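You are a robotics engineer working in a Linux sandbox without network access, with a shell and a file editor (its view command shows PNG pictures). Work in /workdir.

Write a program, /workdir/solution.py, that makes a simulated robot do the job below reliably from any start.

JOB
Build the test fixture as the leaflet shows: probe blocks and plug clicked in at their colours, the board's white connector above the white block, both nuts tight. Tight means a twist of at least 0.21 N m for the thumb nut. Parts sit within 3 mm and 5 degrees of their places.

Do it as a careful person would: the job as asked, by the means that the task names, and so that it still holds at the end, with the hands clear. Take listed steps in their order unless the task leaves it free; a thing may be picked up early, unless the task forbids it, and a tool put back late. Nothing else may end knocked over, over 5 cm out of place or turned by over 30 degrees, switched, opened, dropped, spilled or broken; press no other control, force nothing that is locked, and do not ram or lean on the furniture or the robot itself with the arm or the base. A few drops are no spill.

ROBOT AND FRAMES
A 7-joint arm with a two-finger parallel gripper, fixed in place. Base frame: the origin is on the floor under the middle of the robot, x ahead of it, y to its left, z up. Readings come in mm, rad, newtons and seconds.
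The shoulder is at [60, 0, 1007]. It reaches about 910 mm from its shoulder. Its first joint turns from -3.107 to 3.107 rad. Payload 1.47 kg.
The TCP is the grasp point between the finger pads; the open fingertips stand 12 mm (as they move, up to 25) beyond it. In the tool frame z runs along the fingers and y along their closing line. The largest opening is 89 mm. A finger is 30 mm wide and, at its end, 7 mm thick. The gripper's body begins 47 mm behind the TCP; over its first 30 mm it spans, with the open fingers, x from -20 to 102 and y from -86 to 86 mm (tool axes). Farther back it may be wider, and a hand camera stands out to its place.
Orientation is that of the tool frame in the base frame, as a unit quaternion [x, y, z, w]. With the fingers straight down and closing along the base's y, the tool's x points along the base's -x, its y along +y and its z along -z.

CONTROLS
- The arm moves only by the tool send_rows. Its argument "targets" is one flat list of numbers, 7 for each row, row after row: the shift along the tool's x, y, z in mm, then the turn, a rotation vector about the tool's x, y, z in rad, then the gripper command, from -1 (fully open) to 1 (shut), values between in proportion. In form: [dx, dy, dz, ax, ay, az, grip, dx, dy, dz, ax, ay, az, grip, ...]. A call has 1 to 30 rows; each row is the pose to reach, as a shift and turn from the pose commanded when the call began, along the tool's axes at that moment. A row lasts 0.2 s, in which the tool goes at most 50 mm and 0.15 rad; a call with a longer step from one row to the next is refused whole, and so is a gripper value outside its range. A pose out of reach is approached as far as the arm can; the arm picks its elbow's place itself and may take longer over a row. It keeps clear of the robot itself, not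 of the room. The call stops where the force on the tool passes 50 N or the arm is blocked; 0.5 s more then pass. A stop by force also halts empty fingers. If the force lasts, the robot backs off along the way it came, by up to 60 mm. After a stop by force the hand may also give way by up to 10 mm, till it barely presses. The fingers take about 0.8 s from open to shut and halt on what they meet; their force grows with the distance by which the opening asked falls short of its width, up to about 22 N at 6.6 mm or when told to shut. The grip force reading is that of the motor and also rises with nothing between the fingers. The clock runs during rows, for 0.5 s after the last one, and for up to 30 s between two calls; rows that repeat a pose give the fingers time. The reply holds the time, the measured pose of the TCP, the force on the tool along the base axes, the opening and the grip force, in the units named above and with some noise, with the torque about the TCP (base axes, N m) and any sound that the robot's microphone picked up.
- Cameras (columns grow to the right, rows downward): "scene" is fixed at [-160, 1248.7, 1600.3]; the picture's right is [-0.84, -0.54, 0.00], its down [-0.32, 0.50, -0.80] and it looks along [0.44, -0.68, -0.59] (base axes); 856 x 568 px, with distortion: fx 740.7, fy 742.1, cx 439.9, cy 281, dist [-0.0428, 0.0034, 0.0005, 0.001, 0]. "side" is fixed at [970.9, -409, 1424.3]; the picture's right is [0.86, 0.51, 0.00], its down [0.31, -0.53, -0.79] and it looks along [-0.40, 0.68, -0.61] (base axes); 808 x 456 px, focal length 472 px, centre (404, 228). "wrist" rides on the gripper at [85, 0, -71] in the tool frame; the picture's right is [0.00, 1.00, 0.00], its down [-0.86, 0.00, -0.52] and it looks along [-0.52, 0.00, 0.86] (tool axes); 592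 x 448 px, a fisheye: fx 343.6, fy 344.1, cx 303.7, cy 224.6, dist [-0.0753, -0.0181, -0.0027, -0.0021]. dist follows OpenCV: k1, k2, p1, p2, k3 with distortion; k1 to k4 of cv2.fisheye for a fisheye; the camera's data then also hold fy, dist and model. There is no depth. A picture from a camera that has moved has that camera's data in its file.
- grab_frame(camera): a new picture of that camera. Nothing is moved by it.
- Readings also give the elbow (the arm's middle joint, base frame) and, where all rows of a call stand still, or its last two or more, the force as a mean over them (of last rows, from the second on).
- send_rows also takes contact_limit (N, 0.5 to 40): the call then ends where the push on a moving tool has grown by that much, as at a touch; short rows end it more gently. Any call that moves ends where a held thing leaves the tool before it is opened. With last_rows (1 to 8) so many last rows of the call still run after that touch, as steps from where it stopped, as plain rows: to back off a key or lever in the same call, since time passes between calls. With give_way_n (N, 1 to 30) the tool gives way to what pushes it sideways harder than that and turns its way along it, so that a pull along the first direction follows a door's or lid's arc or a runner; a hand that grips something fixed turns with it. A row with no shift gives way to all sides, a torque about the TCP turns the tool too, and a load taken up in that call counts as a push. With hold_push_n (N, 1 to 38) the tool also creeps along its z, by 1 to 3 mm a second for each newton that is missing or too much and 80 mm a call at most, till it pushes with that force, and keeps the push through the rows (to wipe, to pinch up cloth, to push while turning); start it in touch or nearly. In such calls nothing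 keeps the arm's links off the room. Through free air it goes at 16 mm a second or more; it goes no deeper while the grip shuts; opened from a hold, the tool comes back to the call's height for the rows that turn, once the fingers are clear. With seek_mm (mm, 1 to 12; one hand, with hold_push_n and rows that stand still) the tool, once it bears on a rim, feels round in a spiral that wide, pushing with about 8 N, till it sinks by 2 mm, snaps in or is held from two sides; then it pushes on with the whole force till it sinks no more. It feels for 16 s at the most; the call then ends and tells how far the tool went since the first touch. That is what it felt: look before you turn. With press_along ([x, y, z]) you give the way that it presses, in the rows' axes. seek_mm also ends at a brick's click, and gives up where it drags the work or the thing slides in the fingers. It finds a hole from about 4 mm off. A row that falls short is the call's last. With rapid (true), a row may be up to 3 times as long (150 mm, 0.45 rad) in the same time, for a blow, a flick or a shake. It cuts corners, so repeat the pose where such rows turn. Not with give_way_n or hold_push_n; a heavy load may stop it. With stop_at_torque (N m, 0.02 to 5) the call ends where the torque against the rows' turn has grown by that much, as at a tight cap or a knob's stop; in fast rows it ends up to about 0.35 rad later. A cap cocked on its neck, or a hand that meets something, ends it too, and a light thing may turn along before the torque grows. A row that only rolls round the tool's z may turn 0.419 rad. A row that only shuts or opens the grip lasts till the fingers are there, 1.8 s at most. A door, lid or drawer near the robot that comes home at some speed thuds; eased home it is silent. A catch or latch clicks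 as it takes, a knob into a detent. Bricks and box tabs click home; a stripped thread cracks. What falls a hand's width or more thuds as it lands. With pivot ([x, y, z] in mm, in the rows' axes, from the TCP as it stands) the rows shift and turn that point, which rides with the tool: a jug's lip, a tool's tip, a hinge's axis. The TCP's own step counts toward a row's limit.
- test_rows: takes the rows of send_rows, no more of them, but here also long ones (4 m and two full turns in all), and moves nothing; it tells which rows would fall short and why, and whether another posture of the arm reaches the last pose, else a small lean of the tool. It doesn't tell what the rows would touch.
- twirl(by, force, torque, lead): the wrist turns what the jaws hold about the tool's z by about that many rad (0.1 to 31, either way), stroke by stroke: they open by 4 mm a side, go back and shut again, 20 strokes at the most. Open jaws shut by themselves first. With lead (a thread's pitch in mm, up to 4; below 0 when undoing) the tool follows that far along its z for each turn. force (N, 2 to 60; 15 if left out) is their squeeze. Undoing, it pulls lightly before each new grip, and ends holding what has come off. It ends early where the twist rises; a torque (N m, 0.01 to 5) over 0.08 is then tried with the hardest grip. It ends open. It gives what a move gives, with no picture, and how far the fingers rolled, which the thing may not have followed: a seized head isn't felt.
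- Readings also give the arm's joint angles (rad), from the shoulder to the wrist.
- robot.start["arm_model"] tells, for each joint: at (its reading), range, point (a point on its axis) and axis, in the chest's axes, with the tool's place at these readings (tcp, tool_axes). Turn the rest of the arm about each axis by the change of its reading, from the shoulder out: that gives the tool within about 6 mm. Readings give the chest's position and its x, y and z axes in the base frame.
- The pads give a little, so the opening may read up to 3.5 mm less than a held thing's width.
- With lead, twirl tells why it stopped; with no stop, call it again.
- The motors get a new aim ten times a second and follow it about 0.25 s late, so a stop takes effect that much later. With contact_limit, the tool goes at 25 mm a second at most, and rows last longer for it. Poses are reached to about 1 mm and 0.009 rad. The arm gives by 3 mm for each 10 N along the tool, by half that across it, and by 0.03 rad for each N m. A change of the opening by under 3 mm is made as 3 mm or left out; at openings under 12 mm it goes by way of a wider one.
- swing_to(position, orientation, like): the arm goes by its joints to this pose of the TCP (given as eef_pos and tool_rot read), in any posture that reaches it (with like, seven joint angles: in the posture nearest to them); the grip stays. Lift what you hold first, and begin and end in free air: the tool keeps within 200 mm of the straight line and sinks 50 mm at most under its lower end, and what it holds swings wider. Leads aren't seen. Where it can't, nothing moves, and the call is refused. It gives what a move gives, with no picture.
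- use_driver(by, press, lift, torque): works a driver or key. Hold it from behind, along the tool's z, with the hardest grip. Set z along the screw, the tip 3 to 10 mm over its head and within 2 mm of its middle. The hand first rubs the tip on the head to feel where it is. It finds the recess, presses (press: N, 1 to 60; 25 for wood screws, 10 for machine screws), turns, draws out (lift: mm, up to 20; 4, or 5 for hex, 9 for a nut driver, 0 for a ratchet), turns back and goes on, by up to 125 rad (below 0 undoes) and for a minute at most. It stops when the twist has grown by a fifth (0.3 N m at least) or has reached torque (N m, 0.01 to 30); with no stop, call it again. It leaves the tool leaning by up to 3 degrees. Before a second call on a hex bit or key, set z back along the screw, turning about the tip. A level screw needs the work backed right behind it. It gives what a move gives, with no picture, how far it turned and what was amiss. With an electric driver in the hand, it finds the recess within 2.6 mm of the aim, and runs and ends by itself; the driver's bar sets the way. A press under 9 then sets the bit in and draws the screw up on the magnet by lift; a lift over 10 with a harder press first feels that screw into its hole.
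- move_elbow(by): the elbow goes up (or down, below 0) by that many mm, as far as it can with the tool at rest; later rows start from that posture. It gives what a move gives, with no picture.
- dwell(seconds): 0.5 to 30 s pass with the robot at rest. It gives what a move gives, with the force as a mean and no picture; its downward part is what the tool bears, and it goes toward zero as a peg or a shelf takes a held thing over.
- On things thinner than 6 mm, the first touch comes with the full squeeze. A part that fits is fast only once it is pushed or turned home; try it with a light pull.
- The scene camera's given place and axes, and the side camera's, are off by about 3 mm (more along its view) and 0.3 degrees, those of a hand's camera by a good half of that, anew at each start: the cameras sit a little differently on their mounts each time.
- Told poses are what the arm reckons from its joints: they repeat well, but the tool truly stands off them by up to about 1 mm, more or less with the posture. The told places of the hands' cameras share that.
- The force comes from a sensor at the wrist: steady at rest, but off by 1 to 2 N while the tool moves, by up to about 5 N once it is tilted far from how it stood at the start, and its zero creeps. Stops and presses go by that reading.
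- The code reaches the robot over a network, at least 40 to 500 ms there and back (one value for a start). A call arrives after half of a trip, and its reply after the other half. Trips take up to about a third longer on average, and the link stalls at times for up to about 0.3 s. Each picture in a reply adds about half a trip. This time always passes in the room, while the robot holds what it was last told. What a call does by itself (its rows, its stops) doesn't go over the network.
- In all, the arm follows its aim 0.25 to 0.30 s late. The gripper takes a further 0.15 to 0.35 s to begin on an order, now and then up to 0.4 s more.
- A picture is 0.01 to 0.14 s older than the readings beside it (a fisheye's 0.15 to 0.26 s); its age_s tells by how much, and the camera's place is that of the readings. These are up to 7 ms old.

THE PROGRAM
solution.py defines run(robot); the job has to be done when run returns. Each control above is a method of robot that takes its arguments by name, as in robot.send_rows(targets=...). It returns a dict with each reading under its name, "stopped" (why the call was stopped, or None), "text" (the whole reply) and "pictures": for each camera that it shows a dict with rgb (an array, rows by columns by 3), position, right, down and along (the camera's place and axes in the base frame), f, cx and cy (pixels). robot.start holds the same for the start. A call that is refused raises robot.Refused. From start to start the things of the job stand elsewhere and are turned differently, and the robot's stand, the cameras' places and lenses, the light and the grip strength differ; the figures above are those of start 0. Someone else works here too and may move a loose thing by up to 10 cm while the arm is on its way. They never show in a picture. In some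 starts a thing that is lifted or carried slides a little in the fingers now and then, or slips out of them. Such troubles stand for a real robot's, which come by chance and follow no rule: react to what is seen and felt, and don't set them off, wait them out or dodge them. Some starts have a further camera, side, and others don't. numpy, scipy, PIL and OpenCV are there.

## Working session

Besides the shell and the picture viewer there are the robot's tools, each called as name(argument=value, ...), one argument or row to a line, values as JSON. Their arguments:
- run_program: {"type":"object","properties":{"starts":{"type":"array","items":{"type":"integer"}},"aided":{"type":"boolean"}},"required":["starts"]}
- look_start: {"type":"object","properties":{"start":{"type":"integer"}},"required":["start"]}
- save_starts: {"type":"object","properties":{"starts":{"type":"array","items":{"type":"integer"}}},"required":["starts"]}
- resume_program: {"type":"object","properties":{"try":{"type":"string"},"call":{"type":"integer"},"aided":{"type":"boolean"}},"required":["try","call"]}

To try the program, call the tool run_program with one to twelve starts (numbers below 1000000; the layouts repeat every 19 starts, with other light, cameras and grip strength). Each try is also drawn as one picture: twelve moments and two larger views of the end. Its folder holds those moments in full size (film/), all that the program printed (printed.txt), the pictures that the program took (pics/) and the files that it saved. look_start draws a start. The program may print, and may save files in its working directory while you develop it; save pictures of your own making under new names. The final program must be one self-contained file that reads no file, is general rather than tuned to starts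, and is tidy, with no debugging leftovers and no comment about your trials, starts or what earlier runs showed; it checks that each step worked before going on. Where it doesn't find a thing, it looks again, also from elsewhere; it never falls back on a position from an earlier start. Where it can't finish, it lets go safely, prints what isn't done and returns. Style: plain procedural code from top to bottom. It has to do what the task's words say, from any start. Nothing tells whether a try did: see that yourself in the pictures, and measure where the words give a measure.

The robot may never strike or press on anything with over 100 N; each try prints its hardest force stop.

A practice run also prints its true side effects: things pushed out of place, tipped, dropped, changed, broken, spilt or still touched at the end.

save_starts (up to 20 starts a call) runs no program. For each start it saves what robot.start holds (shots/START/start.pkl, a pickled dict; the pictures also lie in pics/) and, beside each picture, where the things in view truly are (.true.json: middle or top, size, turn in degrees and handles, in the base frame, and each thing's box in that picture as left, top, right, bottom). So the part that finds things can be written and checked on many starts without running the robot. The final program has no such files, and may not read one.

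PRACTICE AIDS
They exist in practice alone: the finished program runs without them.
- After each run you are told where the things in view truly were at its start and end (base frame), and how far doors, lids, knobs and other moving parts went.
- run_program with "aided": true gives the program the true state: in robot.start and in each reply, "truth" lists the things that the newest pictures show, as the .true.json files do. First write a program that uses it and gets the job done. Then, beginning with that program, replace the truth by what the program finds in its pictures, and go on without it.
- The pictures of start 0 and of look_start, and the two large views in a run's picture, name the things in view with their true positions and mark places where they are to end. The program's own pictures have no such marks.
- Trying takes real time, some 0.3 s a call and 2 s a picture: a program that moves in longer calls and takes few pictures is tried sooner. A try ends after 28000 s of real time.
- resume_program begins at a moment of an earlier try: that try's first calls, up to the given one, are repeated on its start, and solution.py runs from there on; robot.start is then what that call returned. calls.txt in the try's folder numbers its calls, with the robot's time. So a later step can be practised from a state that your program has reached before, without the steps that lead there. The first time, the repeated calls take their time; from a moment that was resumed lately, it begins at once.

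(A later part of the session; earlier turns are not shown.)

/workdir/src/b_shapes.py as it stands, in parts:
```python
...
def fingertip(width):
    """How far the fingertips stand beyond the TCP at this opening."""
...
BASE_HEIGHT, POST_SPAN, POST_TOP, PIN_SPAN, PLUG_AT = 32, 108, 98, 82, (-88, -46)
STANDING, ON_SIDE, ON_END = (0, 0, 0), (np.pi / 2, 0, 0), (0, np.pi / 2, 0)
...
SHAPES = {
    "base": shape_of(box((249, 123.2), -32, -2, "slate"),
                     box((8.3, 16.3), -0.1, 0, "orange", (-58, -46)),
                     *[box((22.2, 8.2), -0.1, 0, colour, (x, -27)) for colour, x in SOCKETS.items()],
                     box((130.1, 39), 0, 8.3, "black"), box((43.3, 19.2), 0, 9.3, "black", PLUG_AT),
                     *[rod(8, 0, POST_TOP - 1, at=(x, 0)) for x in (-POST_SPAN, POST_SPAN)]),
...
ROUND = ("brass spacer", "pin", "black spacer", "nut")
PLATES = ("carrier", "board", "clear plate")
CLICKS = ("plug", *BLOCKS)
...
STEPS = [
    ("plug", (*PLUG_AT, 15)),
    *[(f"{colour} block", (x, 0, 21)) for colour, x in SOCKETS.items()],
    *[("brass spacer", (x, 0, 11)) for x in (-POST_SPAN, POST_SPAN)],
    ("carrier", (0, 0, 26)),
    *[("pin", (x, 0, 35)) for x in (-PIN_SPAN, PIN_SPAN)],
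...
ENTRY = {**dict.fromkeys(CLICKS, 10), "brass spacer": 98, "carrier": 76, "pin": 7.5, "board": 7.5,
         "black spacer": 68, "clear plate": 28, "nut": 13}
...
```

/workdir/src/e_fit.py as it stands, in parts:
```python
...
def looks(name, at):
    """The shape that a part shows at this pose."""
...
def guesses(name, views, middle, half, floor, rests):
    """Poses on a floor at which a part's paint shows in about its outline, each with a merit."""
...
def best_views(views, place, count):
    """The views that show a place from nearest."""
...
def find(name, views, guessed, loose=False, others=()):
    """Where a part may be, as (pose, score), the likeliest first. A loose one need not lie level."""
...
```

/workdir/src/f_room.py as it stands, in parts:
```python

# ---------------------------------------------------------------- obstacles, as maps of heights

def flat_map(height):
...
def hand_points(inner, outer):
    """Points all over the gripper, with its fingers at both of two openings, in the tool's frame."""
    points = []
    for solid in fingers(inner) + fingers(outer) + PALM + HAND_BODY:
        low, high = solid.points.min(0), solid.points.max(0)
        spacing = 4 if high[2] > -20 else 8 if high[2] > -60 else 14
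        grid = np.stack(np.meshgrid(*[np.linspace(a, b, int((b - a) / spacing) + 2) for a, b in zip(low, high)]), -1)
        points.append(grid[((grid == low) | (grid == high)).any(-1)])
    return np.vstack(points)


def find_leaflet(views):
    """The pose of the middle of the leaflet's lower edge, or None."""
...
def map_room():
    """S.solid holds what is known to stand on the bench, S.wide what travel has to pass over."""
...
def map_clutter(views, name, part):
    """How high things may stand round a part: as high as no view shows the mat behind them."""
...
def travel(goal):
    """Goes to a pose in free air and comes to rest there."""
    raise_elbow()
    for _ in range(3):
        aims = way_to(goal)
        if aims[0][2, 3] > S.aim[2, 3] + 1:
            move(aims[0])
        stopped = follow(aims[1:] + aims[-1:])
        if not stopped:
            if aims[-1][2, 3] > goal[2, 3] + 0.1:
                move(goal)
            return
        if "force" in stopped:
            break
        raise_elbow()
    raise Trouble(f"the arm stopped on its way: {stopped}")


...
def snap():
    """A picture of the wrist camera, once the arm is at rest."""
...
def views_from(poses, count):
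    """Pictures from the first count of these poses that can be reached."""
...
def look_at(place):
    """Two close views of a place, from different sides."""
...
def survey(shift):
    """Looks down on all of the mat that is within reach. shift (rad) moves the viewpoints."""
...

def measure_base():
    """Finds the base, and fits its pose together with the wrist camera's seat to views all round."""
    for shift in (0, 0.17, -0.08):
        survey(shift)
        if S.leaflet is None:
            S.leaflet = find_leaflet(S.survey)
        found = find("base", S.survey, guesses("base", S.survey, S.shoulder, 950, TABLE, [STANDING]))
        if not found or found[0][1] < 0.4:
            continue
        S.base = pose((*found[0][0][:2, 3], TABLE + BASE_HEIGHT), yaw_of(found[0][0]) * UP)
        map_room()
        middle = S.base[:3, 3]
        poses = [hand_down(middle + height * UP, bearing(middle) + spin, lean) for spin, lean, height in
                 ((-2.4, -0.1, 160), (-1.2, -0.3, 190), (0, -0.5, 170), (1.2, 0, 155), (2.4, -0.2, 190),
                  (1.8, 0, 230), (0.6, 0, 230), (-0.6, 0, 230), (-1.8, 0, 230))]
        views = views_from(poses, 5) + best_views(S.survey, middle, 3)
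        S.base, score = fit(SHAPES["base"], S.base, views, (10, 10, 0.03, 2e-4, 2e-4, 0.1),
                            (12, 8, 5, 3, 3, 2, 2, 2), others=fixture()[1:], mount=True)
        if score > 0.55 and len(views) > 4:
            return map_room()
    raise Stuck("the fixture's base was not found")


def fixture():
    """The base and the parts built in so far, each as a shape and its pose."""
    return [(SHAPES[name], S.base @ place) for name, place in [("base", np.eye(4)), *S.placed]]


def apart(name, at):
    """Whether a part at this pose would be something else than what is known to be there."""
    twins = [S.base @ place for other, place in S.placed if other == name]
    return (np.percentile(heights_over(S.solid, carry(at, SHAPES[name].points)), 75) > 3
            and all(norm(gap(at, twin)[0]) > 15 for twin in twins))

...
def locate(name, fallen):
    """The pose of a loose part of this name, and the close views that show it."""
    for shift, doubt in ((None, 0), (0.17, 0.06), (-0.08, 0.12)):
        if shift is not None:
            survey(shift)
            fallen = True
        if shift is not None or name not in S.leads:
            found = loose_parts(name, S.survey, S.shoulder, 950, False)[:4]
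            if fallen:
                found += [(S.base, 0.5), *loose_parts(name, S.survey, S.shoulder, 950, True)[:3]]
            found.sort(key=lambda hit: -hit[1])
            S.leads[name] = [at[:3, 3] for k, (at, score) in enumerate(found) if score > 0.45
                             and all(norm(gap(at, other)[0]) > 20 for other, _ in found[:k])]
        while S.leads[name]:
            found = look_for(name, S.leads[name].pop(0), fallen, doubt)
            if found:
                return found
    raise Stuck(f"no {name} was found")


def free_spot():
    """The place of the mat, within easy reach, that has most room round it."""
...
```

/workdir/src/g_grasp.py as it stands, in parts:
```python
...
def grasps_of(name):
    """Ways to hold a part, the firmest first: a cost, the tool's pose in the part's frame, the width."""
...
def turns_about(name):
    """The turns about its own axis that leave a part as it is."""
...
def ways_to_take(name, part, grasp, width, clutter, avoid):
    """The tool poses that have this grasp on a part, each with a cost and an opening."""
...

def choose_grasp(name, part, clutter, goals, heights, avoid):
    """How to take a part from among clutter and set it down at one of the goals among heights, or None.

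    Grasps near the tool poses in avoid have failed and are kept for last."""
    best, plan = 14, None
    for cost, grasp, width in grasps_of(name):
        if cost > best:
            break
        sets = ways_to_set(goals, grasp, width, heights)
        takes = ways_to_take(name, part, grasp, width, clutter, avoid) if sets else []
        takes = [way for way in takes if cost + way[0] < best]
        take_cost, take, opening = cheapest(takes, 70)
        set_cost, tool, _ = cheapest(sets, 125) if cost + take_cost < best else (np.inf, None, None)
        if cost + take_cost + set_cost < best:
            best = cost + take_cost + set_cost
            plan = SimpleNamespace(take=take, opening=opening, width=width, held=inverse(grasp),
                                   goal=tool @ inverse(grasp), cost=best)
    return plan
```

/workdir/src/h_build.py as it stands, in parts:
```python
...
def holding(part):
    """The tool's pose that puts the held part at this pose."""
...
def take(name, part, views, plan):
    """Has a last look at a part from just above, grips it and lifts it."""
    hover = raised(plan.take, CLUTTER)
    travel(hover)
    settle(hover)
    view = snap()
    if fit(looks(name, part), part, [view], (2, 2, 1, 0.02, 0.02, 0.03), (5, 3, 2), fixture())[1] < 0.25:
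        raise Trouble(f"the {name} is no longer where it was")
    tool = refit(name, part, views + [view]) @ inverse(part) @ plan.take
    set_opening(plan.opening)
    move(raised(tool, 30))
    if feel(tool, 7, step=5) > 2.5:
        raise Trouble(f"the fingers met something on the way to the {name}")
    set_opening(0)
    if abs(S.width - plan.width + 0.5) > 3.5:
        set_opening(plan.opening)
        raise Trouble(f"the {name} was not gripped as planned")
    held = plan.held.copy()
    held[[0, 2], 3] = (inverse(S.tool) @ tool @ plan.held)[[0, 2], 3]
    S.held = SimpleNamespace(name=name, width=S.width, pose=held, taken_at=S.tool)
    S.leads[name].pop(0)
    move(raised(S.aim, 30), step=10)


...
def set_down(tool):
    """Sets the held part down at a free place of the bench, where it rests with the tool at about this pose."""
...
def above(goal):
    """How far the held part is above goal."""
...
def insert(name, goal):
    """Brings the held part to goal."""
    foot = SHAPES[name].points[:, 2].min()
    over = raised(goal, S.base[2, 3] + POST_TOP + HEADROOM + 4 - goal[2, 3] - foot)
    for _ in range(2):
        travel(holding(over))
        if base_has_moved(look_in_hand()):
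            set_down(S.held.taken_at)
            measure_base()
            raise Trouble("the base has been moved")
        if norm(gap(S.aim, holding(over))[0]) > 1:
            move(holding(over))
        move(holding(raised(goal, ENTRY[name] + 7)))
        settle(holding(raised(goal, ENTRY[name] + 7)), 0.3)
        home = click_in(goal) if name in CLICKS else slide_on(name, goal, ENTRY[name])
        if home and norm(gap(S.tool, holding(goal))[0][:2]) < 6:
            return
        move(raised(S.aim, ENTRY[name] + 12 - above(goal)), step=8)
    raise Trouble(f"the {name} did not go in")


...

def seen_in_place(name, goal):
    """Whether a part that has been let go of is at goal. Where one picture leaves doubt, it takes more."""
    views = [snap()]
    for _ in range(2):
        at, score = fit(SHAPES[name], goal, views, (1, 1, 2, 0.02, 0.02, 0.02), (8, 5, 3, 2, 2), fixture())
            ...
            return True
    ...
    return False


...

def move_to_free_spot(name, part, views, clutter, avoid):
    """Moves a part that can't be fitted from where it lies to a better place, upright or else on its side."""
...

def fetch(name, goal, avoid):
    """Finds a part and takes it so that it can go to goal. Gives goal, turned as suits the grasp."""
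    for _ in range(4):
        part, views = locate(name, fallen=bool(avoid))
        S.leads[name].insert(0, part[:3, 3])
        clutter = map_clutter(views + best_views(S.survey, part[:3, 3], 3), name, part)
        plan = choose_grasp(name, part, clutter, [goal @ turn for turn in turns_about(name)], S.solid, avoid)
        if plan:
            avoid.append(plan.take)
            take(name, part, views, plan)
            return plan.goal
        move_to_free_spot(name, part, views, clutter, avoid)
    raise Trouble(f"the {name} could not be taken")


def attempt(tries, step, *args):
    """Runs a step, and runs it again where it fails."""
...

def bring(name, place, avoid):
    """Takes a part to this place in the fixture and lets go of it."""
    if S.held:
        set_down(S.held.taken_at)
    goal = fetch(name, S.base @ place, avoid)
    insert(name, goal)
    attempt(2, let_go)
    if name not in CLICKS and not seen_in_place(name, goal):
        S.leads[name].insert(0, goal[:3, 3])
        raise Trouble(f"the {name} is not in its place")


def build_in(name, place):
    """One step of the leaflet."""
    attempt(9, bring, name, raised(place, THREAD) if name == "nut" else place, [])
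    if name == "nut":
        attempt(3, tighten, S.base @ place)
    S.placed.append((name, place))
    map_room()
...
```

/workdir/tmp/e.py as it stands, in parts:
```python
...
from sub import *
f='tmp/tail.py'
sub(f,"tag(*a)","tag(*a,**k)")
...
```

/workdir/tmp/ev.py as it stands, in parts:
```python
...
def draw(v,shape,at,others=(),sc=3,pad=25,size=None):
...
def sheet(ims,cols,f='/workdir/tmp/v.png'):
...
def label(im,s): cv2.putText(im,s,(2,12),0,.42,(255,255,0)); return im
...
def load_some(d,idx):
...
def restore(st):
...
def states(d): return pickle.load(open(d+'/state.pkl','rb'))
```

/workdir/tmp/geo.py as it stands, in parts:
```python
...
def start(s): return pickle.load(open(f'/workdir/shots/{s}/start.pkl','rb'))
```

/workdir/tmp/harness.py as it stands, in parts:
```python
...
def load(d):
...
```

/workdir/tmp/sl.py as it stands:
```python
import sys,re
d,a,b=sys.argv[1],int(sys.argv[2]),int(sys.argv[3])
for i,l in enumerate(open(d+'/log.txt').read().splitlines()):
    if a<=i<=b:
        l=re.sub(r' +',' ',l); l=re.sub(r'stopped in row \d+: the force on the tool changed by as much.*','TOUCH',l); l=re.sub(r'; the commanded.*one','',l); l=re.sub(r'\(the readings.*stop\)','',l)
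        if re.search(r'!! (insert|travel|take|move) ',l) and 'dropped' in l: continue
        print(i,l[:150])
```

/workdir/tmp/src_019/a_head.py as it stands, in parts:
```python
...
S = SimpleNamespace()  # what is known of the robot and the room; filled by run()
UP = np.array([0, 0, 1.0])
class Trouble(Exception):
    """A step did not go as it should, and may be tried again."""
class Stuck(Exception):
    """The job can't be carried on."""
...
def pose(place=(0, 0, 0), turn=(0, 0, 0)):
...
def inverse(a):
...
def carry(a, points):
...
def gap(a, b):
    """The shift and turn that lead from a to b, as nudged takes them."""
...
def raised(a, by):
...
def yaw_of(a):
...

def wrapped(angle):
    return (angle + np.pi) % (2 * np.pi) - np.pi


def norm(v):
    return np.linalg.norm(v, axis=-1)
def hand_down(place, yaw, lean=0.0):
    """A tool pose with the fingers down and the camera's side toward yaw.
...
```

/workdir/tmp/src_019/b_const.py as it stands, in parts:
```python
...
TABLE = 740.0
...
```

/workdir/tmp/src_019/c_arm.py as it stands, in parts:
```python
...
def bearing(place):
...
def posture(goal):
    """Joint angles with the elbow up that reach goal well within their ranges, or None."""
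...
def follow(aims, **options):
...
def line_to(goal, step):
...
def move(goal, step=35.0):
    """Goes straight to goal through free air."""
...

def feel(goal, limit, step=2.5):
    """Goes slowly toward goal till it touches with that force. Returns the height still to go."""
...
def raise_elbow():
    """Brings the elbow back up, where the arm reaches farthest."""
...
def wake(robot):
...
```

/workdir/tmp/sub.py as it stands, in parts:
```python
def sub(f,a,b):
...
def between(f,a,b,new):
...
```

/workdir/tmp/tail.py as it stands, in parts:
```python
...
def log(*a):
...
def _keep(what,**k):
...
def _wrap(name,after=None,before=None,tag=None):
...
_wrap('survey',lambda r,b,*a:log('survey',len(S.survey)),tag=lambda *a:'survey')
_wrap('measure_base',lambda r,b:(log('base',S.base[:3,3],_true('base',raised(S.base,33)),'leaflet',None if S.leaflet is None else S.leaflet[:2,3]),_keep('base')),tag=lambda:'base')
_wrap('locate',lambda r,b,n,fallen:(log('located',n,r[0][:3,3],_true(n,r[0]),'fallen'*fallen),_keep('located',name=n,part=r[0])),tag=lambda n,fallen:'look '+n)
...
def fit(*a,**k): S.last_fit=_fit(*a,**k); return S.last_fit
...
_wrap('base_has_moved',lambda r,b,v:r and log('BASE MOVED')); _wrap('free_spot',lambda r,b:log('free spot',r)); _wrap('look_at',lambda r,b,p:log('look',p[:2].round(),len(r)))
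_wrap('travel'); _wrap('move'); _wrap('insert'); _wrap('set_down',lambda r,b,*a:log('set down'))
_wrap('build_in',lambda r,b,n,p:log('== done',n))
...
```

```bash
cd /workdir; cat > tmp/t30.py <<'E'
exec(open('/workdir/tmp/ev.py').read())
d='runs/022_start92'
D=load_some(d,lambda k,m:m['tag'] in('held black spacer','done black spacer'))
print([(x['i'],x['call']) for x in D])
ims=[label(cv2.resize(x['c']['rgb'][150:448,150:450],None,fx=1.4,fy=1.4,interpolation=cv2.INTER_CUBIC),str(x['call'])) for x in (D[0],D[-2],D[-1])]
sheet(ims,3)
for x in (D[0],D[-1]):
    print([(t['name'],t['centre'],t['tilt']) for t in x['truth'] if 'spacer' in t['name'] or 'carrier' in t['name'] or 'base' in t['name']])
E
python tmp/t30.py
```

```text
[(124, 697), (125, 711), (129, 751), (130, 765), (134, 805), (135, 819), (139, 860), (140, 874), (144, 912), (145, 929), (149, 970), (150, 990), (151, 1003)]
[('fixture base', [501.0, 337.0, 805.0], 0), ('brown carrier plate', [501.0, 337.0, 798.0], 0), ('short brass spacer', [594.0, 281.0, 783.0], 0), ('long black spacer', [584.0, 291.0, 835.0], 4), ('short brass spacer', [410.0, 394.0, 783.0], 0), ('long black spacer', [593.0, 280.0, 913.0], 0)]
[('fixture base', [501.0, 337.0, 805.0], 0), ('brown carrier plate', [501.0, 338.0, 798.0], 0), ('short brass spacer', [593.0, 281.0, 783.0], 0), ('long black spacer', [668.0, 252.0, 748.0], 90), ('short brass spacer', [409.0, 394.0, 783.0], 0), ('long black spacer', [593.0, 281.0, 822.0], 0)]
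```

View /workdir/tmp/v.png

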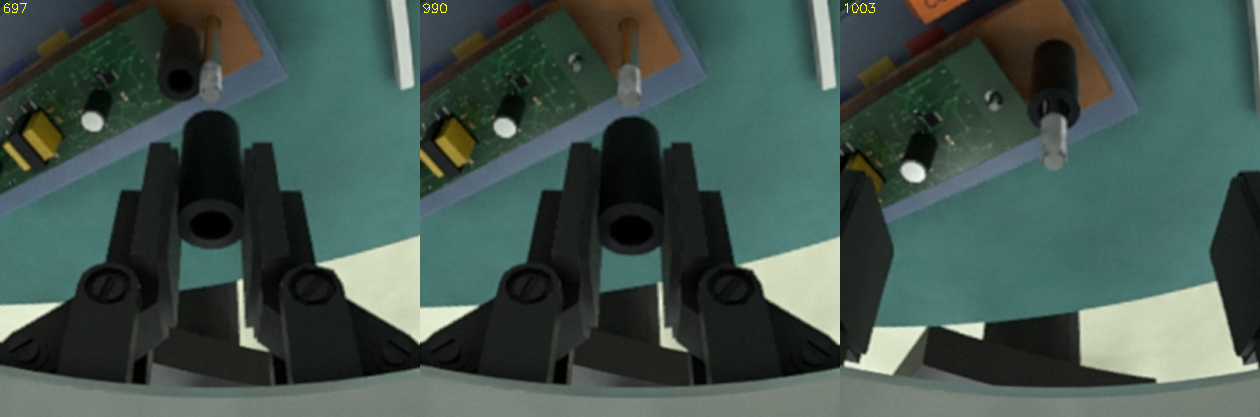

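```bash
cd /workdir; python tmp/sl.py runs/022_start91 153 172; echo; python tmp/sl.py runs/022_start94 197 230 | cut -c1-130; echo;  python tmp/sl.py runs/022_start81 78 100| cut -c1-130
```

```text
153 [572 864s] look [744. 211.] 2
154 [578 872s] look [553. 345.] 2
155 [584 879s] look [388. 559.] 2
156 [590 886s] look [617. 151.] 2
157 [596 894s] look [444. 307.] 2
158 [628 932s] survey 10
159 [636 951s] !! travel the arm stopped on its way: fell short
160 [647 963s] !! travel the arm stopped on its way: fell short
161 [651 967s] look [-82. 209.] 2
162 [658 978s] look [388. 559.] 2
163 [658 978s] located pin [387.91 559.86 746.84] err [-1.09 -0.14 -0.16] tilt 90/90 dyaw 0.0 
164 [658 978s] plan None
165 [691 1023s] survey 10
166 [691 1023s] free spot [ 64.1 594.1 740. ]
167 [691 1023s] plan cost 9.1 w 14/30 tip [ 8. 0. -3.] lean 30 spin -0.1 t 3.3
168 [700 1040s] refit [-0.1 0.13 0.01] err [-1.19 -0.01 -0.15] tilt 90/90 dyaw 0.0 hover 0.55
169 [703 1046s] feel left 5.6 F [0.1 0.8 0.3] w 29.9 TOUCH
170 [703 1046s] !! take the fingers met something on the way to the pin
171 [712 1056s] look [388. 560.] 2
172 [712 1056s] located pin [387.74 559.99 746.85] err [-1.26 -0.01 -0.15] tilt 90/90 dyaw 0.0 fallen

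199 [711 974s] look [558. 80.] 2
200 [717 982s] look [510. 181.] 2
201 [717 982s] located clear plate [509.22 180.51 763.73] err [-6.78 -0.49 -3.27] tilt 14/167 dyaw 0.0 fallen
202 [717 982s] plan cost 1.3 w 56/72 tip [0. 0. 1.5] lean 0 spin -2.1 t 0.0
203 [724 992s] refit [-0.7 -0.21 -0.32] err [-7.48 -0.69 -3.59] tilt 15/167 dyaw -0.2 hover 0.30
204 [727 996s] feel left 0.1 F [-0.1 0.3 0.1] w 72.0 
205 [729 1000s] !! take the clear plate was not gripped as planned
206 [736 1010s] look [509. 181.] 2
207 [736 1010s] located clear plate [509.23 181.09 763.72] err [-6.77 0.09 -3.28] tilt 14/167 dyaw -0.0 fallen
208 [736 1010s] plan cost 2.2 w 56/72 tip [0. 0. 3.] lean 23 spin 1.0 t 0.2
209 [744 1020s] refit [-0.01 0.04 -0.37] err [-6.78 0.13 -3.65] tilt 14/167 dyaw -0.0 hover 0.33
210 [747 1024s] feel left 0.2 F [0.2 0.3 0. ] w 72.0 
211 [749 1028s] !! take the clear plate was not gripped as planned
212 [756 1036s] look [509. 181.] 2
213 [756 1036s] located clear plate [516.73 179.02 763.16] err [-9.27 1.02 -1.84] tilt 19/163 dyaw -0.1 fallen
214 [756 1036s] plan cost 1.9 w 56/72 tip [0. 0. 3.] lean 15 spin 1.1 t 0.1
215 [764 1046s] refit [-0.34 -0.04 0.54] err [-9.61 0.98 -1.3 ] tilt 20/163 dyaw -0.1 hover 0.26
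216 [767 1050s] feel left -0.7 F [ 0. 0.1 -0.4] w 72.0 
217 [769 1054s] !! take the clear plate was not gripped as planned
218 [776 1063s] look [517. 179.] 2
219 [776 1063s] located clear plate [517.31 178.99 763.02] err [-8.69 0.99 -1.98] tilt 20/163 dyaw -0.2 fallen
220 [776 1063s] plan cost 2.3 w 56/72 tip [0. 0. 3.] lean 23 spin -2.0 t 0.2
221 [784 1075s] refit [-0.19 -0.08 0.35] err [-8.88 0.91 -1.62] tilt 21/163 dyaw -0.1 hover 0.34
222 [787 1079s] feel left -0.5 F [ 0.2 0.4 -0.3] w 71.5 
223 [789 1082s] !! take the clear plate was not gripped as planned
224 [797 1093s] look [517. 179.] 2
225 [797 1093s] located clear plate [515.97 179.26 762.99] err [-9.03 1.26 -2.01] tilt 20/163 dyaw -0.4 fallen
226 [797 1093s] plan cost 2.5 w 56/72 tip [10. -0. 4.5] lean 23 spin -2.1 t 0.2
227 [801 1101s] !! take the clear plate is no longer where it was
228 [809 1112s] look [516. 179.] 2
229 [809 1112s] located clear plate [515.77 178.72 763.11] err [-9.23 0.72 -1.89] tilt 20/163 dyaw -0.3 fallen
230 [809 1112s] plan cost 3.3 w 56/72 tip [0. 0. 1.5] lean 0 spin 1.1 t 0.5

80 [349 482s] look [501. -99.] 2
81 [355 489s] look [483. 81.] 2
82 [362 498s] look [482. 301.] 2
83 [368 504s] look [482. 85.] 2
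84 [374 511s] look [482. 79.] 2
85 [380 517s] look [495. -17.] 2
86 [419 559s] survey 12
87 [427 569s] look [ 516. -923.] 2
88 [433 580s] look [482. 80.] 2
89 [439 586s] look [495. -17.] 2
90 [439 586s] located white block [496.37 -17.5 787.34] err [ 2.37 -0.5 1.34] tilt 78/83 dyaw -1.2 fallen
91 [439 586s] plan None
92 [483 635s] survey 13
93 [483 635s] free spot [377.9 386. 740. ]
94 [483 635s] plan None
95 [483 635s] plan None
96 [491 654s] look [496. -17.] 2
97 [498 661s] look [483. 78.] 2
98 [505 670s] look [482. 303.] 2
99 [511 677s] look [ 507. -100.] 2
100 [517 684s] look [483. 79.] 2
```

```bash
cd /workdir; cat > tmp/t31.py <<'E'
exec(open('/workdir/tmp/ev.py').read())
ims=[]
for d,name,k in (('runs/022_start94','clear plate',1),('runs/022_start91','pin',-1),('runs/022_start81','white block',-1)):
    st=[s for s in states(d) if s['what']=='located' and s['name']==name][k]; restore(st)
    D=load_some(d,[st['pic']-1,st['pic']])
    for x in D: ims.append(draw(x['v'],looks(name,st['part']),st['part'],size=400,pad=70))
sheet(ims[::2]+ims[1::2],3)
E
python tmp/t31.py
```

```text
(no output)
```

View /workdir/tmp/v.png

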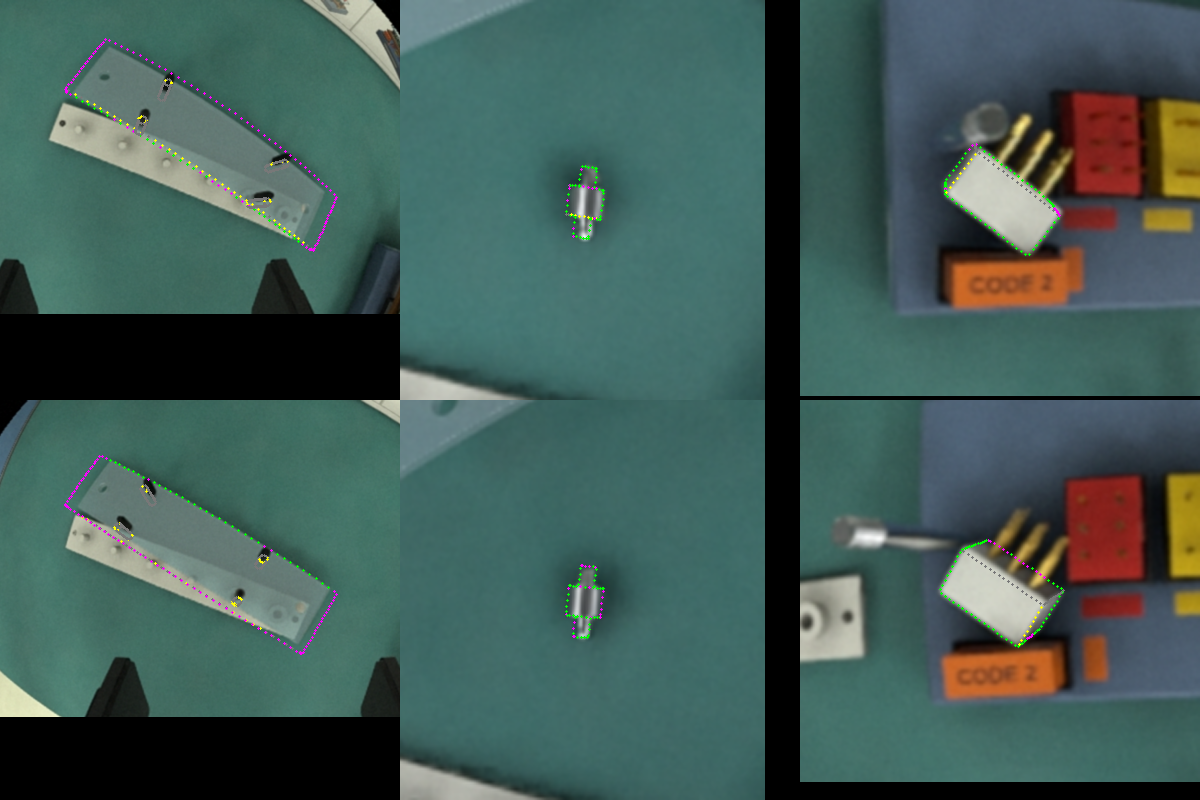

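```bash
cd /workdir; for s in 81 87 88 90 91 92 93 94; do awk -v s=$s '/located/{l=$0} /plan cost/{ if (l ~ /tilt [0-9][0-9]/) {sub(/.*located /,"",l); gsub(/\[[^]]*\]/,"",l); p=$0; sub(/.*plan /,"",p); print s, l, "|", p; l=""}}' runs/022_start$s/log.txt; done | sed 's/  */ /g' | awk '!seen[$1 $2 $3]++' | cut -c1-150; grep -h 'plan cost' runs/019_start*/log.txt runs/016*/log.txt | awk '{print $5}' | sort -n | uniq -c | tail -12 | tr '\n' ';'; cat tmp/sub.py; sed -n 1,12p tmp/geo.py
```

```text
81 red block err tilt 90/90 dyaw -28.3 fallen | cost 13.6 w 34/50 tip [ 4. -0. -2.] lean 23 spin -0.2 t 0.8
81 brass spacer err tilt 90/90 dyaw 0.0 | cost 8.0 w 18/34 tip [0. 0. 3.] lean 68 spin -0.3 t 4.5
87 yellow block err tilt 75/79 dyaw 6.9 fallen | cost 10.9 w 34/50 tip [-4. 0. 4.] lean 52 spin 0.6 t 0.7
88 yellow block err tilt 90/90 dyaw -28.9 fallen | cost 12.3 w 34/42 tip [-4. 0. 4.] lean 52 spin 1.5 t 0.6
88 brass spacer err tilt 83/0 dyaw 0.0 | cost 13.3 w 18/34 tip [0. 0. 0.] lean 45 spin 1.5 t 5.1
90 pin err tilt 90/90 dyaw 0.0 fallen | cost 9.4 w 14/30 tip [ 8. -0. -4.5] lean 23 spin 2.7 t 3.5
90 board err tilt 12/12 dyaw 0.0 | cost 2.1 w 22/38 tip [ 0. 0. -4.5] lean 8 spin 0.4 t 1.1
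91 red block err tilt 90/90 dyaw 9.4 fallen | cost 7.2 w 34/50 tip [-8. 0. -3.5] lean 68 spin -2.8 t 6.7
91 white block err tilt 90/90 dyaw -20.9 fallen | cost 5.0 w 34/50 tip [ 0. -0. -3.5] lean 68 spin -1.3 t 5.9
91 pin err tilt 90/90 dyaw 0.0 | cost 9.1 w 14/30 tip [ 8. 0. -3.] lean 30 spin -0.1 t 3.3
92 brass spacer err tilt 88/90 dyaw 0.0 fallen | cost 7.4 w 18/34 tip [ 8. -0. 3.] lean 23 spin 0.6 t 3.7
92 pin err tilt 90/90 dyaw 0.0 | cost 7.1 w 14/30 tip [ 8. -0. -4.5] lean 23 spin -1.8 t 2.9
93 blue block err tilt 15/15 dyaw 1.1 fallen | cost 2.3 w 34/50 tip [ 0. 0. -8.] lean 0 spin 0.3 t 0.1
94 red block err tilt 90/90 dyaw 0.4 fallen | cost 11.9 w 24/40 tip [-0. -8. 4.] lean 52 spin 2.9 t 0.9
94 white block err tilt 90/90 dyaw 44.1 fallen | cost 5.3 w 34/50 tip [-4. 0. -3.5] lean 60 spin -1.4 t 7.9
94 carrier err tilt 13/12 dyaw 0.4 | cost 1.9 w 56/72 tip [-10. 0. -5.5] lean 0 spin -0.8 t 0.5
94 board err tilt 38/38 dyaw -0.5 fallen | cost 2.2 w 22/38 tip [ 0. 0. -4.5] lean 0 spin -1.4 t 0.1
94 clear plate err tilt 14/167 dyaw 0.0 fallen | cost 1.3 w 56/72 tip [0. 0. 1.5] lean 0 spin -2.1 t 0.0
      9 2.8;     13 2.9;      1 3.0;      1 3.1;      2 3.2;      1 3.3;      1 3.5;      1 4.2;      1 5.6;      1 5.8;      1 8.4;      1 8.9;def sub(f,a,b):
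    f='/workdir/'+f; s=open(f).read(); assert a in s,(f,a); open(f,'w').write(s.replace(a,b))
def between(f,a,b,new):
    f='/workdir/'+f; s=open(f).read(); i=s.index(a); j=s.index(b,i) if b else len(s); open(f,'w').write(s[:i]+new+s[j:])
import numpy as np, cv2, pickle, json
from scipy.spatial.transform import Rotation as Rot
def project(c, P):
    P=np.asarray(P,float); d=P-np.asarray(c['position'])
    x=d@np.asarray(c['right']); y=d@np.asarray(c['down']); z=d@np.asarray(c['along'])
    k=c.get('dist'); m=c.get('model')
    if m=='fisheye':
        r=np.hypot(x,y)+1e-9; t=np.arctan2(r,z); t2=t*t
        s=t*(1+t2*(k[0]+t2*(k[1]+t2*(k[2]+t2*k[3]))))/r
        a,b=x*s,y*s
    else:
        a,b=x/z,y/z
```

```bash
cd /workdir; python tmp/sl.py runs/022_start90 118 138 | cut -c1-110; python tmp/sl.py runs/022_start92 130 156 | cut -c1-110 | grep -v 'look \['
```

```text
118 [423 632s] look [373. 25.] 2
119 [423 632s] located pin [373.47 26.19 746.85] err [-0.53 1.19 -0.15] tilt 90/90 dyaw 0.0 fallen
120 [423 632s] plan None
121 [458 680s] survey 11
122 [458 680s] free spot [604.1 -18.1 740. ]
123 [458 680s] plan cost 9.4 w 14/30 tip [ 8. -0. -4.5] lean 23 spin 2.7 t 3.5
124 [468 703s] refit [ 0.06 -0.18 -0.01] err [-0.47 1.02 -0.15] tilt 90/90 dyaw 0.0 hover 0.41
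125 [471 708s] feel left 0.4 F [ 0.5 1.1 -0.8] w 30.4 
126 [473 711s] taken F [ 0.5 0.8 -0.9] w 13.6 
127 [478 725s] feel left 3.8 part [-172.65 -191.65 -19.73] F [-0.7 0.7 -0.1] w 13.6 TOUCH
128 [482 731s] set down
129 [488 738s] look [604. -18.] 2
130 [488 738s] located pin [605.59 -17.52 752.48] err [-0.41 -0.52 -0.52] tilt 0/0 dyaw 0.0 fallen
131 [488 738s] plan cost 2.4 w 14/30 tip [ 0. 0. -3.] lean 0 spin -0.2 t 0.2
132 [496 748s] refit [-0.11 -0.17 0.04] err [-0.52 -0.69 -0.48] tilt 0/0 dyaw 0.0 hover 0.99
133 [499 754s] feel left 0.2 F [-0.6 0.6 -0.8] w 29.9 
134 [501 756s] taken F [-0.5 0.8 -0.6] w 13.6 
135 [505 761s] inhand err [-0.84 0. 0.12] tilt 0/2 dyaw 0.0 
136 [511 769s] feel left 0.6 part [-81.92 -0.28 35.12] F [-0.3 0.5 -0.5] w 13.6 TOUCH
137 [517 776s] seen 0.47 [0.17 0.37 0.18] [ 0. 0. -0.] err [-0.64 -0.17 0.01] tilt 0/0 dyaw 0.0 
138 [517 776s] == done pin
135 [510 755s] survey 10
137 [517 768s] located pin [317.83 374.28 746.85] err [-0.17 0.28 -0.15] tilt 90/90 dyaw 0.0 
138 [517 768s] plan None
139 [546 807s] survey 9
140 [546 807s] free spot [ 64. 614.1 740. ]
141 [546 807s] plan cost 7.1 w 14/30 tip [ 8. -0. -4.5] lean 23 spin -1.8 t 2.9
142 [554 823s] refit [-0.01 -0.3 0.01] err [-0.18 -0.01 -0.14] tilt 90/90 dyaw 0.0 hover 0.49
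143 [557 828s] feel left 0.5 F [-0.2 0.7 0.9] w 30.0 
144 [559 830s] taken F [-0.3 0.6 0.7] w 13.2 
145 [563 843s] feel left 3.9 part [517.06 -9.62 -19.49] F [-0.4 -0.2 1.4] w 13.2 TOUCH
146 [567 848s] set down
148 [575 858s] located pin [ 64.64 615.35 752.54] err [-0.36 0.35 0.54] tilt 0/180 dyaw 0.0 fallen
149 [575 858s] plan cost 2.4 w 14/30 tip [ 0. 0. -3.] lean 0 spin 0.0 t 0.2
150 [581 866s] refit [-0.1 -0.12 0.09] err [-0.46 0.22 0.62] tilt 0/180 dyaw 0.0 hover 0.99
151 [584 871s] feel left -0.6 F [-0.4 -0.2 0.4] w 29.6 
152 [586 874s] taken F [-0.4 -0.4 0.1] w 13.2 
153 [591 881s] inhand err [-0.07 -0.05 0.53] tilt 0/180 dyaw 0.0 
154 [597 889s] feel left 0.6 part [81.53 -0.61 35.13] F [-0.3 -0.7 1.5] w 13.2 
155 [603 896s] seen 0.98 [0.5 0.31 0.22] [ 0. 0. -0.] err [-0.93 0.1 -0.01] tilt 0/180 dyaw 0.0 
156 [603 896s] == done pin
```

```bash
cd /workdir; cp -r src tmp/src_022; cat > tmp/e40.py <<'E'
import sys; sys.path.insert(0,'/workdir/tmp')
from sub import *
sub('src/a_head.py','''def wrapped(angle):
    return (angle + np.pi) % (2 * np.pi) - np.pi


''','')
sub('src/f_room.py',"spacing = 4 if high[2] > -20 else 8 if high[2] > -60 else 14","spacing = 4 if high[2] > -20 else 8")
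sub('src/c_arm.py','''def feel(goal, limit, step=2.5):''','''def ease(goal):
    """Goes straight to goal close by things, and stops at a touch."""
    stopped = follow(line_to(goal, 10), contact_limit=12)
    if stopped and norm(gap(S.tool, goal)[0]) > 3:
        raise Trouble(f"the hand was held up: {stopped}")


def feel(goal, limit, step=2.5):''')
sub('src/f_room.py','''            if aims[-1][2, 3] > goal[2, 3] + 0.1:
                move(goal)
''','''            if aims[-1][2, 3] > goal[2, 3] + 0.1:
                ease(goal)
''')
between('src/f_room.py','def measure_base():','def fixture():','''def measure_base():
    """Fits the base's pose, and the wrist camera's seat, to views all round. Tells whether the fit is good."""
    map_room()
    middle = S.base[:3, 3]
    poses = [hand_down(middle + height * UP, bearing(middle) + spin, lean) for spin, lean, height in
             ((-2.4, -0.1, 160), (-1.2, -0.3, 190), (0, -0.5, 170), (1.2, 0, 155), (2.4, -0.2, 190),
              (1.8, 0, 230), (0.6, 0, 230), (-0.6, 0, 230), (-1.8, 0, 230))]
    views = views_from(poses, 5)
    if len(views) < 3:
        return False
    base, score = fit(SHAPES["base"], S.base, views + best_views(S.survey, middle, 0 if S.placed else 3),
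                      (10, 10, 0.03, 2e-4, 2e-4, 0.1), (12, 8, 5, 3, 3, 2, 2, 2), fixture()[1:], mount=True)
    if score > 0.55:
        S.base = base
        map_room()
    return score > 0.55


def find_base():
    """Finds the base on the bench and measures it."""
    for shift in (0, 0.17, -0.08):
        survey(shift)
        if S.leaflet is None:
            S.leaflet = find_leaflet(S.survey)
        found = find("base", S.survey, guesses("base", S.survey, S.shoulder, 950, TABLE, [STANDING]))
        if found and found[0][1] > 0.4:
            S.base = pose((*found[0][0][:2, 3], TABLE + BASE_HEIGHT), yaw_of(found[0][0]) * UP)
            if measure_base():
                return
    raise Stuck("the fixture's base was not found")


''')
sub('src/g_grasp.py','''def choose_grasp(name, part, clutter, goals, heights, avoid):
    """How to take a part from among clutter and set it down at one of the goals among heights, or None.

    Grasps near the tool poses in avoid have failed and are kept for last."""
    best, plan = 14, None
''','''def choose_grasp(name, part, clutter, goals, heights, avoid, best):
    """How to take a part from among clutter and set it down at one of the goals among heights.

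    None where no way costs less than best. Grasps near the tool poses in avoid have failed and cost more."""
    plan = None
''')
open('/workdir/src/g_grasp.py','a').write('''

def resting(name, at):
    """The pose at, raised or lowered till the part rests on the table."""
    return raised(at, TABLE - carry(at, SHAPES[name].points)[:, 2].min())


def plan_move(name, part, views, goal, avoid, stages):
    """How to take a part to goal. Where that is awkward, it may first go to a free spot of the mat.

    There it is set upright (stage 1) or laid down with its top toward the robot (stage 2)."""
    clutter = map_clutter(views + best_views(S.survey, part[:3, 3], 3), name, part)
    plan = choose_grasp(name, part, clutter, [goal @ turn for turn in turns_about(name)], S.solid, avoid, 14)
    best, stage = plan.cost if plan else 20, 0
    if stages and best > 7:
        spot = free_spot()
        heights = np.maximum(S.solid, map_clutter(best_views(S.survey, spot, 6), name, pose(spot)))
        upright = [pose(spot, yaw * UP) for yaw in np.arange(24) * np.pi / 12]
        lying = [pose(spot, (bearing(spot) + np.pi + yaw) * UP) @ pose(turn=ON_END) @ pose(turn=k * np.pi / 2 * UP)
                 for yaw in (0, -0.5, 0.5) for k in range(4) if name not in PLATES]
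        for k, (goals, extra) in enumerate([(upright, 2.5), (lying, 5.5)][:stages], 1):
            goals = [resting(name, at) for at in goals]
            detour = choose_grasp(name, part, clutter, goals, heights, avoid, best - extra)
            if detour:
                plan, best, stage = detour, detour.cost + extra, k
    if not plan:
        raise Trouble(f"no way to grip the {name} was found")
    return plan, stage
''')
between('src/h_build.py','def move_to_free_spot(','def attempt(','''def fetch(name, goal, avoid):
    """Finds a part and takes it so that it can go to goal. Gives goal, turned as suits the grasp."""
    stages = 2
    while True:
        part, views = locate(name, fallen=bool(avoid))
        plan, stage = plan_move(name, part, views, goal, avoid, stages)
        avoid.append(plan.take)
        S.leads[name].insert(0, part[:3, 3])
        take(name, part, views, plan)
        if not stage:
            return plan.goal
        set_down(holding(plan.goal))
        stages = stage - 1


''')
sub('src/h_build.py','''    move(raised(tool, 30))
    if feel(tool, 7, step=5) > 2.5:''','''    if feel(tool, 7, step=5) > 2.5:''')
sub('src/h_build.py','''    S.leads[name].pop(0)
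    move(raised(S.aim, 30), step=10)''','''    S.leads[name].pop(0)
    move(raised(S.aim, 30), step=10)''')
sub('src/h_build.py','''            set_down(S.held.taken_at)
            measure_base()
            raise Trouble("the base has been moved")''','''            raise Trouble("the base has been moved")''')
sub('src/h_build.py','''        move(holding(raised(goal, ENTRY[name] + 7)))
''','''        ease(holding(raised(goal, ENTRY[name] + 7)))
''')
sub('src/h_build.py','''        move(raised(S.aim, ENTRY[name] + 12 - above(goal)), step=8)''','''        move(raised(S.aim, ENTRY[name] + 12 - above(goal)), step=8)''')
between('src/h_build.py','def bring(','def build_in(','''def bring(name, place, avoid):
    """Takes a part to this place in the fixture and lets go of it. avoid gathers the grasps tried."""
    if S.held:
        set_down(S.held.taken_at)
    if avoid:
        if not measure_base():
            find_base()
        if name not in CLICKS and seen_in_place(name, S.base @ place, look_at((S.base @ place)[:3, 3])):
            return
    goal = fetch(name, S.base @ place, avoid)
    insert(name, goal)
    attempt(2, let_go)
    if name not in CLICKS and not seen_in_place(name, goal):
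        S.leads[name].insert(0, goal[:3, 3])
        raise Trouble(f"the {name} is not in its place")


''')
sub('src/h_build.py','''        raise_elbow()
        measure_base()
''','''        raise_elbow()
        find_base()
''')
E
python tmp/e40.py; cat > tmp/t32.py <<'E'
exec(open('/workdir/tmp/ev.py').read())
import collections
# scores of seen_in_place-style fits: at empty goals (held pictures) and at filled ones
emp=collections.defaultdict(list); full=collections.defaultdict(list)
for d in sorted(glob.glob('runs/019_start*')+glob.glob('runs/022_start9[0124]')):
    for st in states(d):
        if st['what']=='seen' and st['name'] not in CLICKS:
            restore(st); n=st['name']; goal=st['goal']
            v=load_some(d,[st['pic']])[0]['v']
            at,s=fit(SHAPES[n],goal,[v],(1,1,2,.02,.02,.02),(8,5,3,2,2),fixture()); full[n].append(round(s,2))
            # the same view, with the part supposed at the twin's place if that is still empty
            if n in ROUND and not any(m==n for m,_ in S.placed):
                g=S.base@pose(turn=np.pi*UP)@inverse(S.base)@goal
                at,s=fit(SHAPES[n],g,[v],(1,1,2,.02,.02,.02),(8,5,3,2,2),fixture()); emp[n].append((round(s,2),round(norm(gap(g,at)[0]),1)))
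            if n in PLATES:
                prev=[x for x in states(d) if x['what']=='seen' and x['pic']<st['pic']][-1]
                v=load_some(d,[prev['pic']])[0]['v']
                at,s=fit(SHAPES[n],goal,[v],(1,1,2,.02,.02,.02),(8,5,3,2,2),fixture()); emp[n].append((round(s,2),round(norm(gap(goal,at)[0]),1)))
for n in full: print(n,'full',sorted(map(float,full[n]))[:6],'empty',[(float(a),float(b)) for a,b in sorted(emp[n])[::-1][:4]])
E
python tmp/t32.py
```

```text
brass spacer full [0.79, 0.82, 0.83, 0.84, 0.84, 0.87] empty [(0.15, 1.0), (0.14, 0.5), (0.01, 1.2), (0.0, 0.9)]
carrier full [0.73, 0.74, 0.75, 0.76, 0.76, 0.77] empty [(0.04, 2.9), (0.02, 1.0), (0.02, 0.8), (0.01, 2.0)]
pin full [0.32, 0.36, 0.38, 0.43, 0.46, 0.46] empty [(0.13, 0.8), (0.0, 1.1), (0.0, 0.5), (0.0, 0.5)]
board full [0.63, 0.64, 0.72, 0.72, 0.73, 0.73] empty [(0.13, 1.1), (0.07, 0.6), (0.06, 0.9), (0.04, 0.8)]
black spacer full [0.52, 0.65, 0.69, 0.71, 0.72, 0.75] empty [(0.19, 1.4), (0.12, 0.4), (0.05, 0.6), (0.02, 0.5)]
clear plate full [0.82, 0.88, 0.92, 0.94, 0.94, 0.95] empty [(0.25, 2.0), (0.25, 0.7), (0.02, 1.0), (0.01, 0.8)]
nut full [0.9, 0.9, 0.9, 0.93, 0.93, 0.94] empty [(0.24, 1.1), (0.16, 1.2), (0.14, 1.1), (0.0, 0.0)]
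```

```bash
cd /workdir; cat > tmp/e41.py <<'E'
import sys; sys.path.insert(0,'/workdir/tmp')
from sub import *
between('src/f_room.py','def measure_base():','def fixture():','''def measure_base(guess, far_views=()):
    """Fits the base's pose to views all round it. Tells whether the fit is good, and keeps it if so.

    With views from farther off, the wrist camera's seat on the hand is fitted too."""
    known, S.base, middle = S.base, guess, guess[:3, 3]
    map_room()
    poses = [hand_down(middle + height * UP, bearing(middle) + spin, lean) for spin, lean, height in
             ((-2.4, -0.1, 160), (-1.2, -0.3, 190), (0, -0.5, 170), (1.2, 0, 155), (2.4, -0.2, 190),
              (1.8, 0, 230), (0.6, 0, 230), (-0.6, 0, 230), (-1.8, 0, 230))]
    views, score = views_from(poses, 5), 0
    if len(views) > 2:
        base, score = fit(SHAPES["base"], guess, [*views, *far_views], (10, 10, 0.03, 2e-4, 2e-4, 0.1),
                          (12, 8, 5, 3, 3, 2, 2, 2), fixture()[1:], mount=bool(far_views))
    S.base = base if score > 0.55 else known
    map_room()
    return score > 0.55


def find_base():
    """Looks for the base all over the bench and measures it. Tells whether it was found."""
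    for shift in (0, 0.17, -0.08):
        survey(shift)
        if S.leaflet is None:
            S.leaflet = find_leaflet(S.survey)
        for at, score in find("base", S.survey, guesses("base", S.survey, S.shoulder, 950, TABLE, [STANDING]))[:1]:
            level = pose((*at[:2, 3], TABLE + BASE_HEIGHT), yaw_of(at) * UP)
            if score > 0.4 and measure_base(level, best_views(S.survey, at[:3, 3], 3)):
                return True
    return False


''')
between('src/h_build.py','def seen_in_place(','# ------','''def shown_at(name, goal, views):
    """Whether the views show a part at goal."""
    if not views:
        return False
    at, score = fit(SHAPES[name], goal, views, (1, 1, 2, 0.02, 0.02, 0.02), (8, 5, 3, 2, 2), fixture())
    shift, tilt = norm(gap(goal, at)[0]), norm(at[2, :2])
    return score > (0.2 if name == "pin" else 0.4) and shift < 2.5 and tilt < (0.02 if name in PLATES else 0.07)


def seen_in_place(name, goal):
    """Whether a part that has just been let go of is at goal. Where one picture leaves doubt, it takes more."""
    view = snap()
    return shown_at(name, goal, [view]) or shown_at(name, goal, [view, *look_at(goal[:3, 3])])


''')
between('src/h_build.py','    if S.held:\n        set_down(S.held.taken_at)\n    if avoid','    goal = fetch(','''    if S.held:
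        set_down(S.held.taken_at)
        if not measure_base(S.base):
            find_base()
    elif avoid and name not in CLICKS and shown_at(name, S.base @ place, look_at((S.base @ place)[:3, 3])):
        return
''')
sub('src/h_build.py','''        find_base()
        for name''','''        if not find_base():
            raise Stuck("the fixture's base was not found")
        for name''')
sub('tmp/tail.py',"_wrap('measure_base',lambda r,b:(log('base',","_wrap('measure_base',lambda r,b,*a:r is False and log('!! base bad',S.last_fit[1]) or r and (log(f'base {S.last_fit[1]:.2f}',")
sub('tmp/tail.py',"_keep('base')),tag=lambda:'base')","_keep('base')),tag=lambda *a:'base')")
sub('tmp/tail.py',"_wrap('travel');","_wrap('plan_move',lambda r,b,*a:r[1] and log('STAGE',r[1])); _wrap('ease'); _wrap('travel');")
E
python tmp/e41.py; cat > tmp/t33.py <<'E'
exec(open('/workdir/tmp/ev.py').read())
from geo import start
wake(SimpleNamespace(start=start(0))); survey=lambda s:0
for s,name,k in ((88,'yellow block',2),(87,'yellow block',1),(90,'black spacer',1),(92,'black spacer',-1),(93,'plug',1),(91,'pin',-1),(81,'white block',-1),(81,'brass spacer',1),(81,'red block',1),(94,'red block',1)):
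    d=f'runs/022_start{s}'; st=[x for x in states(d) if x['what']=='located' and x['name']==name][k]; restore(st); map_room()
    meta=pickle.load(open(d+'/meta.pkl','rb')); idx=[i for i,m in enumerate(meta) if m['tag']=='survey' and m['cam']=='wrist']
    after=[i for i in idx if i>st['pic']][:10] or idx[-10:]
    S.survey=[x['v'] for x in load_some(d,after)]; views=[x['v'] for x in load_some(d,[st['pic']-1,st['pic']])]
    goal=S.base@pose(STEPS[len(S.placed)][1]); t0=time.time()
    try:
        p,stage=plan_move(name,st['part'],views,goal,[],2); g=inverse(p.held)
        print(s,name,st['part'][:3,3],'stage',stage,f'cost {p.cost:.1f} w {p.width}/{p.opening} tip {carry(g,(0,0,fingertip(p.width)))} take tilt {np.degrees(np.arccos(min(1,-p.take[2,2]))):.0f} set tilt {np.degrees(np.arccos(min(1,-(p.goal@g)[2,2]))):.0f} t {time.time()-t0:.0f}')
        if stage==2:
            t0=time.time(); map_clutter0=map_clutter; map_clutter=lambda *a:flat_map(TABLE)
            p,stage=plan_move(name,p.goal,views,goal,[],1); g=inverse(p.held); map_clutter=map_clutter0
            print('     then stage',stage,f'cost {p.cost:.1f} w {p.width}/{p.opening} tip {carry(g,(0,0,fingertip(p.width)))} take tilt {np.degrees(np.arccos(min(1,-p.take[2,2]))):.0f} set tilt {np.degrees(np.arccos(min(1,-(p.goal@g)[2,2]))):.0f} t {time.time()-t0:.0f}')
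    except Trouble as t: print(s,name,t,f'{time.time()-t0:.0f}')
E
python tmp/t33.py
```

```text
88 yellow block [362.42 466.38 752.17] stage 1 cost 8.4 w 34/42 tip [ 4. -0. -2.] take tilt 68 set tilt 23 t 16
87 yellow block [491.15 189.66 793.25] stage 1 cost 4.4 w 34/50 tip [-8.  0. -8.] take tilt 39 set tilt 38 t 11
90 black spacer [ 640.07 -335.18  748.71] stage 2 cost 5.7 w 18/34 tip [4. 0. 6.] take tilt 7 set tilt 8 t 15
     then stage 0 cost 5.7 w 18/34 tip [-0.  0.  9.] take tilt 30 set tilt 60 t 6
92 black spacer [667.11 252.46 748.72] stage 2 cost 5.7 w 18/34 tip [4. 0. 6.] take tilt 8 set tilt 8 t 17
     then stage 0 cost 5.9 w 18/34 tip [-0.  0.  9.] take tilt 30 set tilt 60 t 5
93 plug no way to grip the plug was found 15
91 pin [387.65 560.28 746.87] stage 1 cost 9.1 w 14/30 tip [ 8.  0. -3.] take tilt 60 set tilt 30 t 9
81 white block no way to grip the white block was found 16
81 brass spacer [ 315.99 -109.31  750.96] stage 0 cost 2.8 w 18/34 tip [ 0.   0.  -1.5] take tilt 23 set tilt 23 t 1
81 red block [520.97 129.56 752.2 ] stage 1 cost 6.0 w 34/50 tip [ 0. -0.  1.] take tilt 23 set tilt 68 t 12
94 red block [424.87 114.89 757.2 ] stage 1 cost 5.7 w 24/40 tip [-0.  -8.  -6.5] take tilt 45 set tilt 45 t 12
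```

```bash
cd /workdir; cat > tmp/t34.py <<'E'
exec(open('/workdir/tmp/ev.py').read())
from geo import start
wake(SimpleNamespace(start=start(0))); survey=lambda s:0
ims=[]
for s,name,k in ((93,'plug',1),):
    d=f'runs/022_start{s}'; st=[x for x in states(d) if x['what']=='located' and x['name']==name][k]; restore(st); map_room()
    views=[x['v'] for x in load_some(d,[st['pic']-1,st['pic']])]; part=st['part']; print(part, S.leaflet[:3,3], carry(inverse(S.leaflet),part[:3,3]))
    ims+=[draw(v,SHAPES[name],part,size=400,pad=110) for v in views]
    for cost,grasp,w in grasps_of(name):
        ws=ways_to_take(name,part,grasp,w,flat_map(TABLE),[])
        if ws: print(round(cost,1),w,[(round(c,1),round(np.degrees(np.arccos(-t[2,2]))),posture(t) is not None) for c,t,o in ws]); 
        if cost>9: break
sheet(ims,2)
E
python tmp/t34.py | head -20
```

```text
[[ -0.33  -0.    -0.94 640.76]
 [  0.94  -0.    -0.33 374.39]
 [ -0.    -1.     0.   747.18]
 [  0.     0.     0.     1.  ]] [655.46 390.09 740.  ] [  3.5  -21.22   7.18]
```

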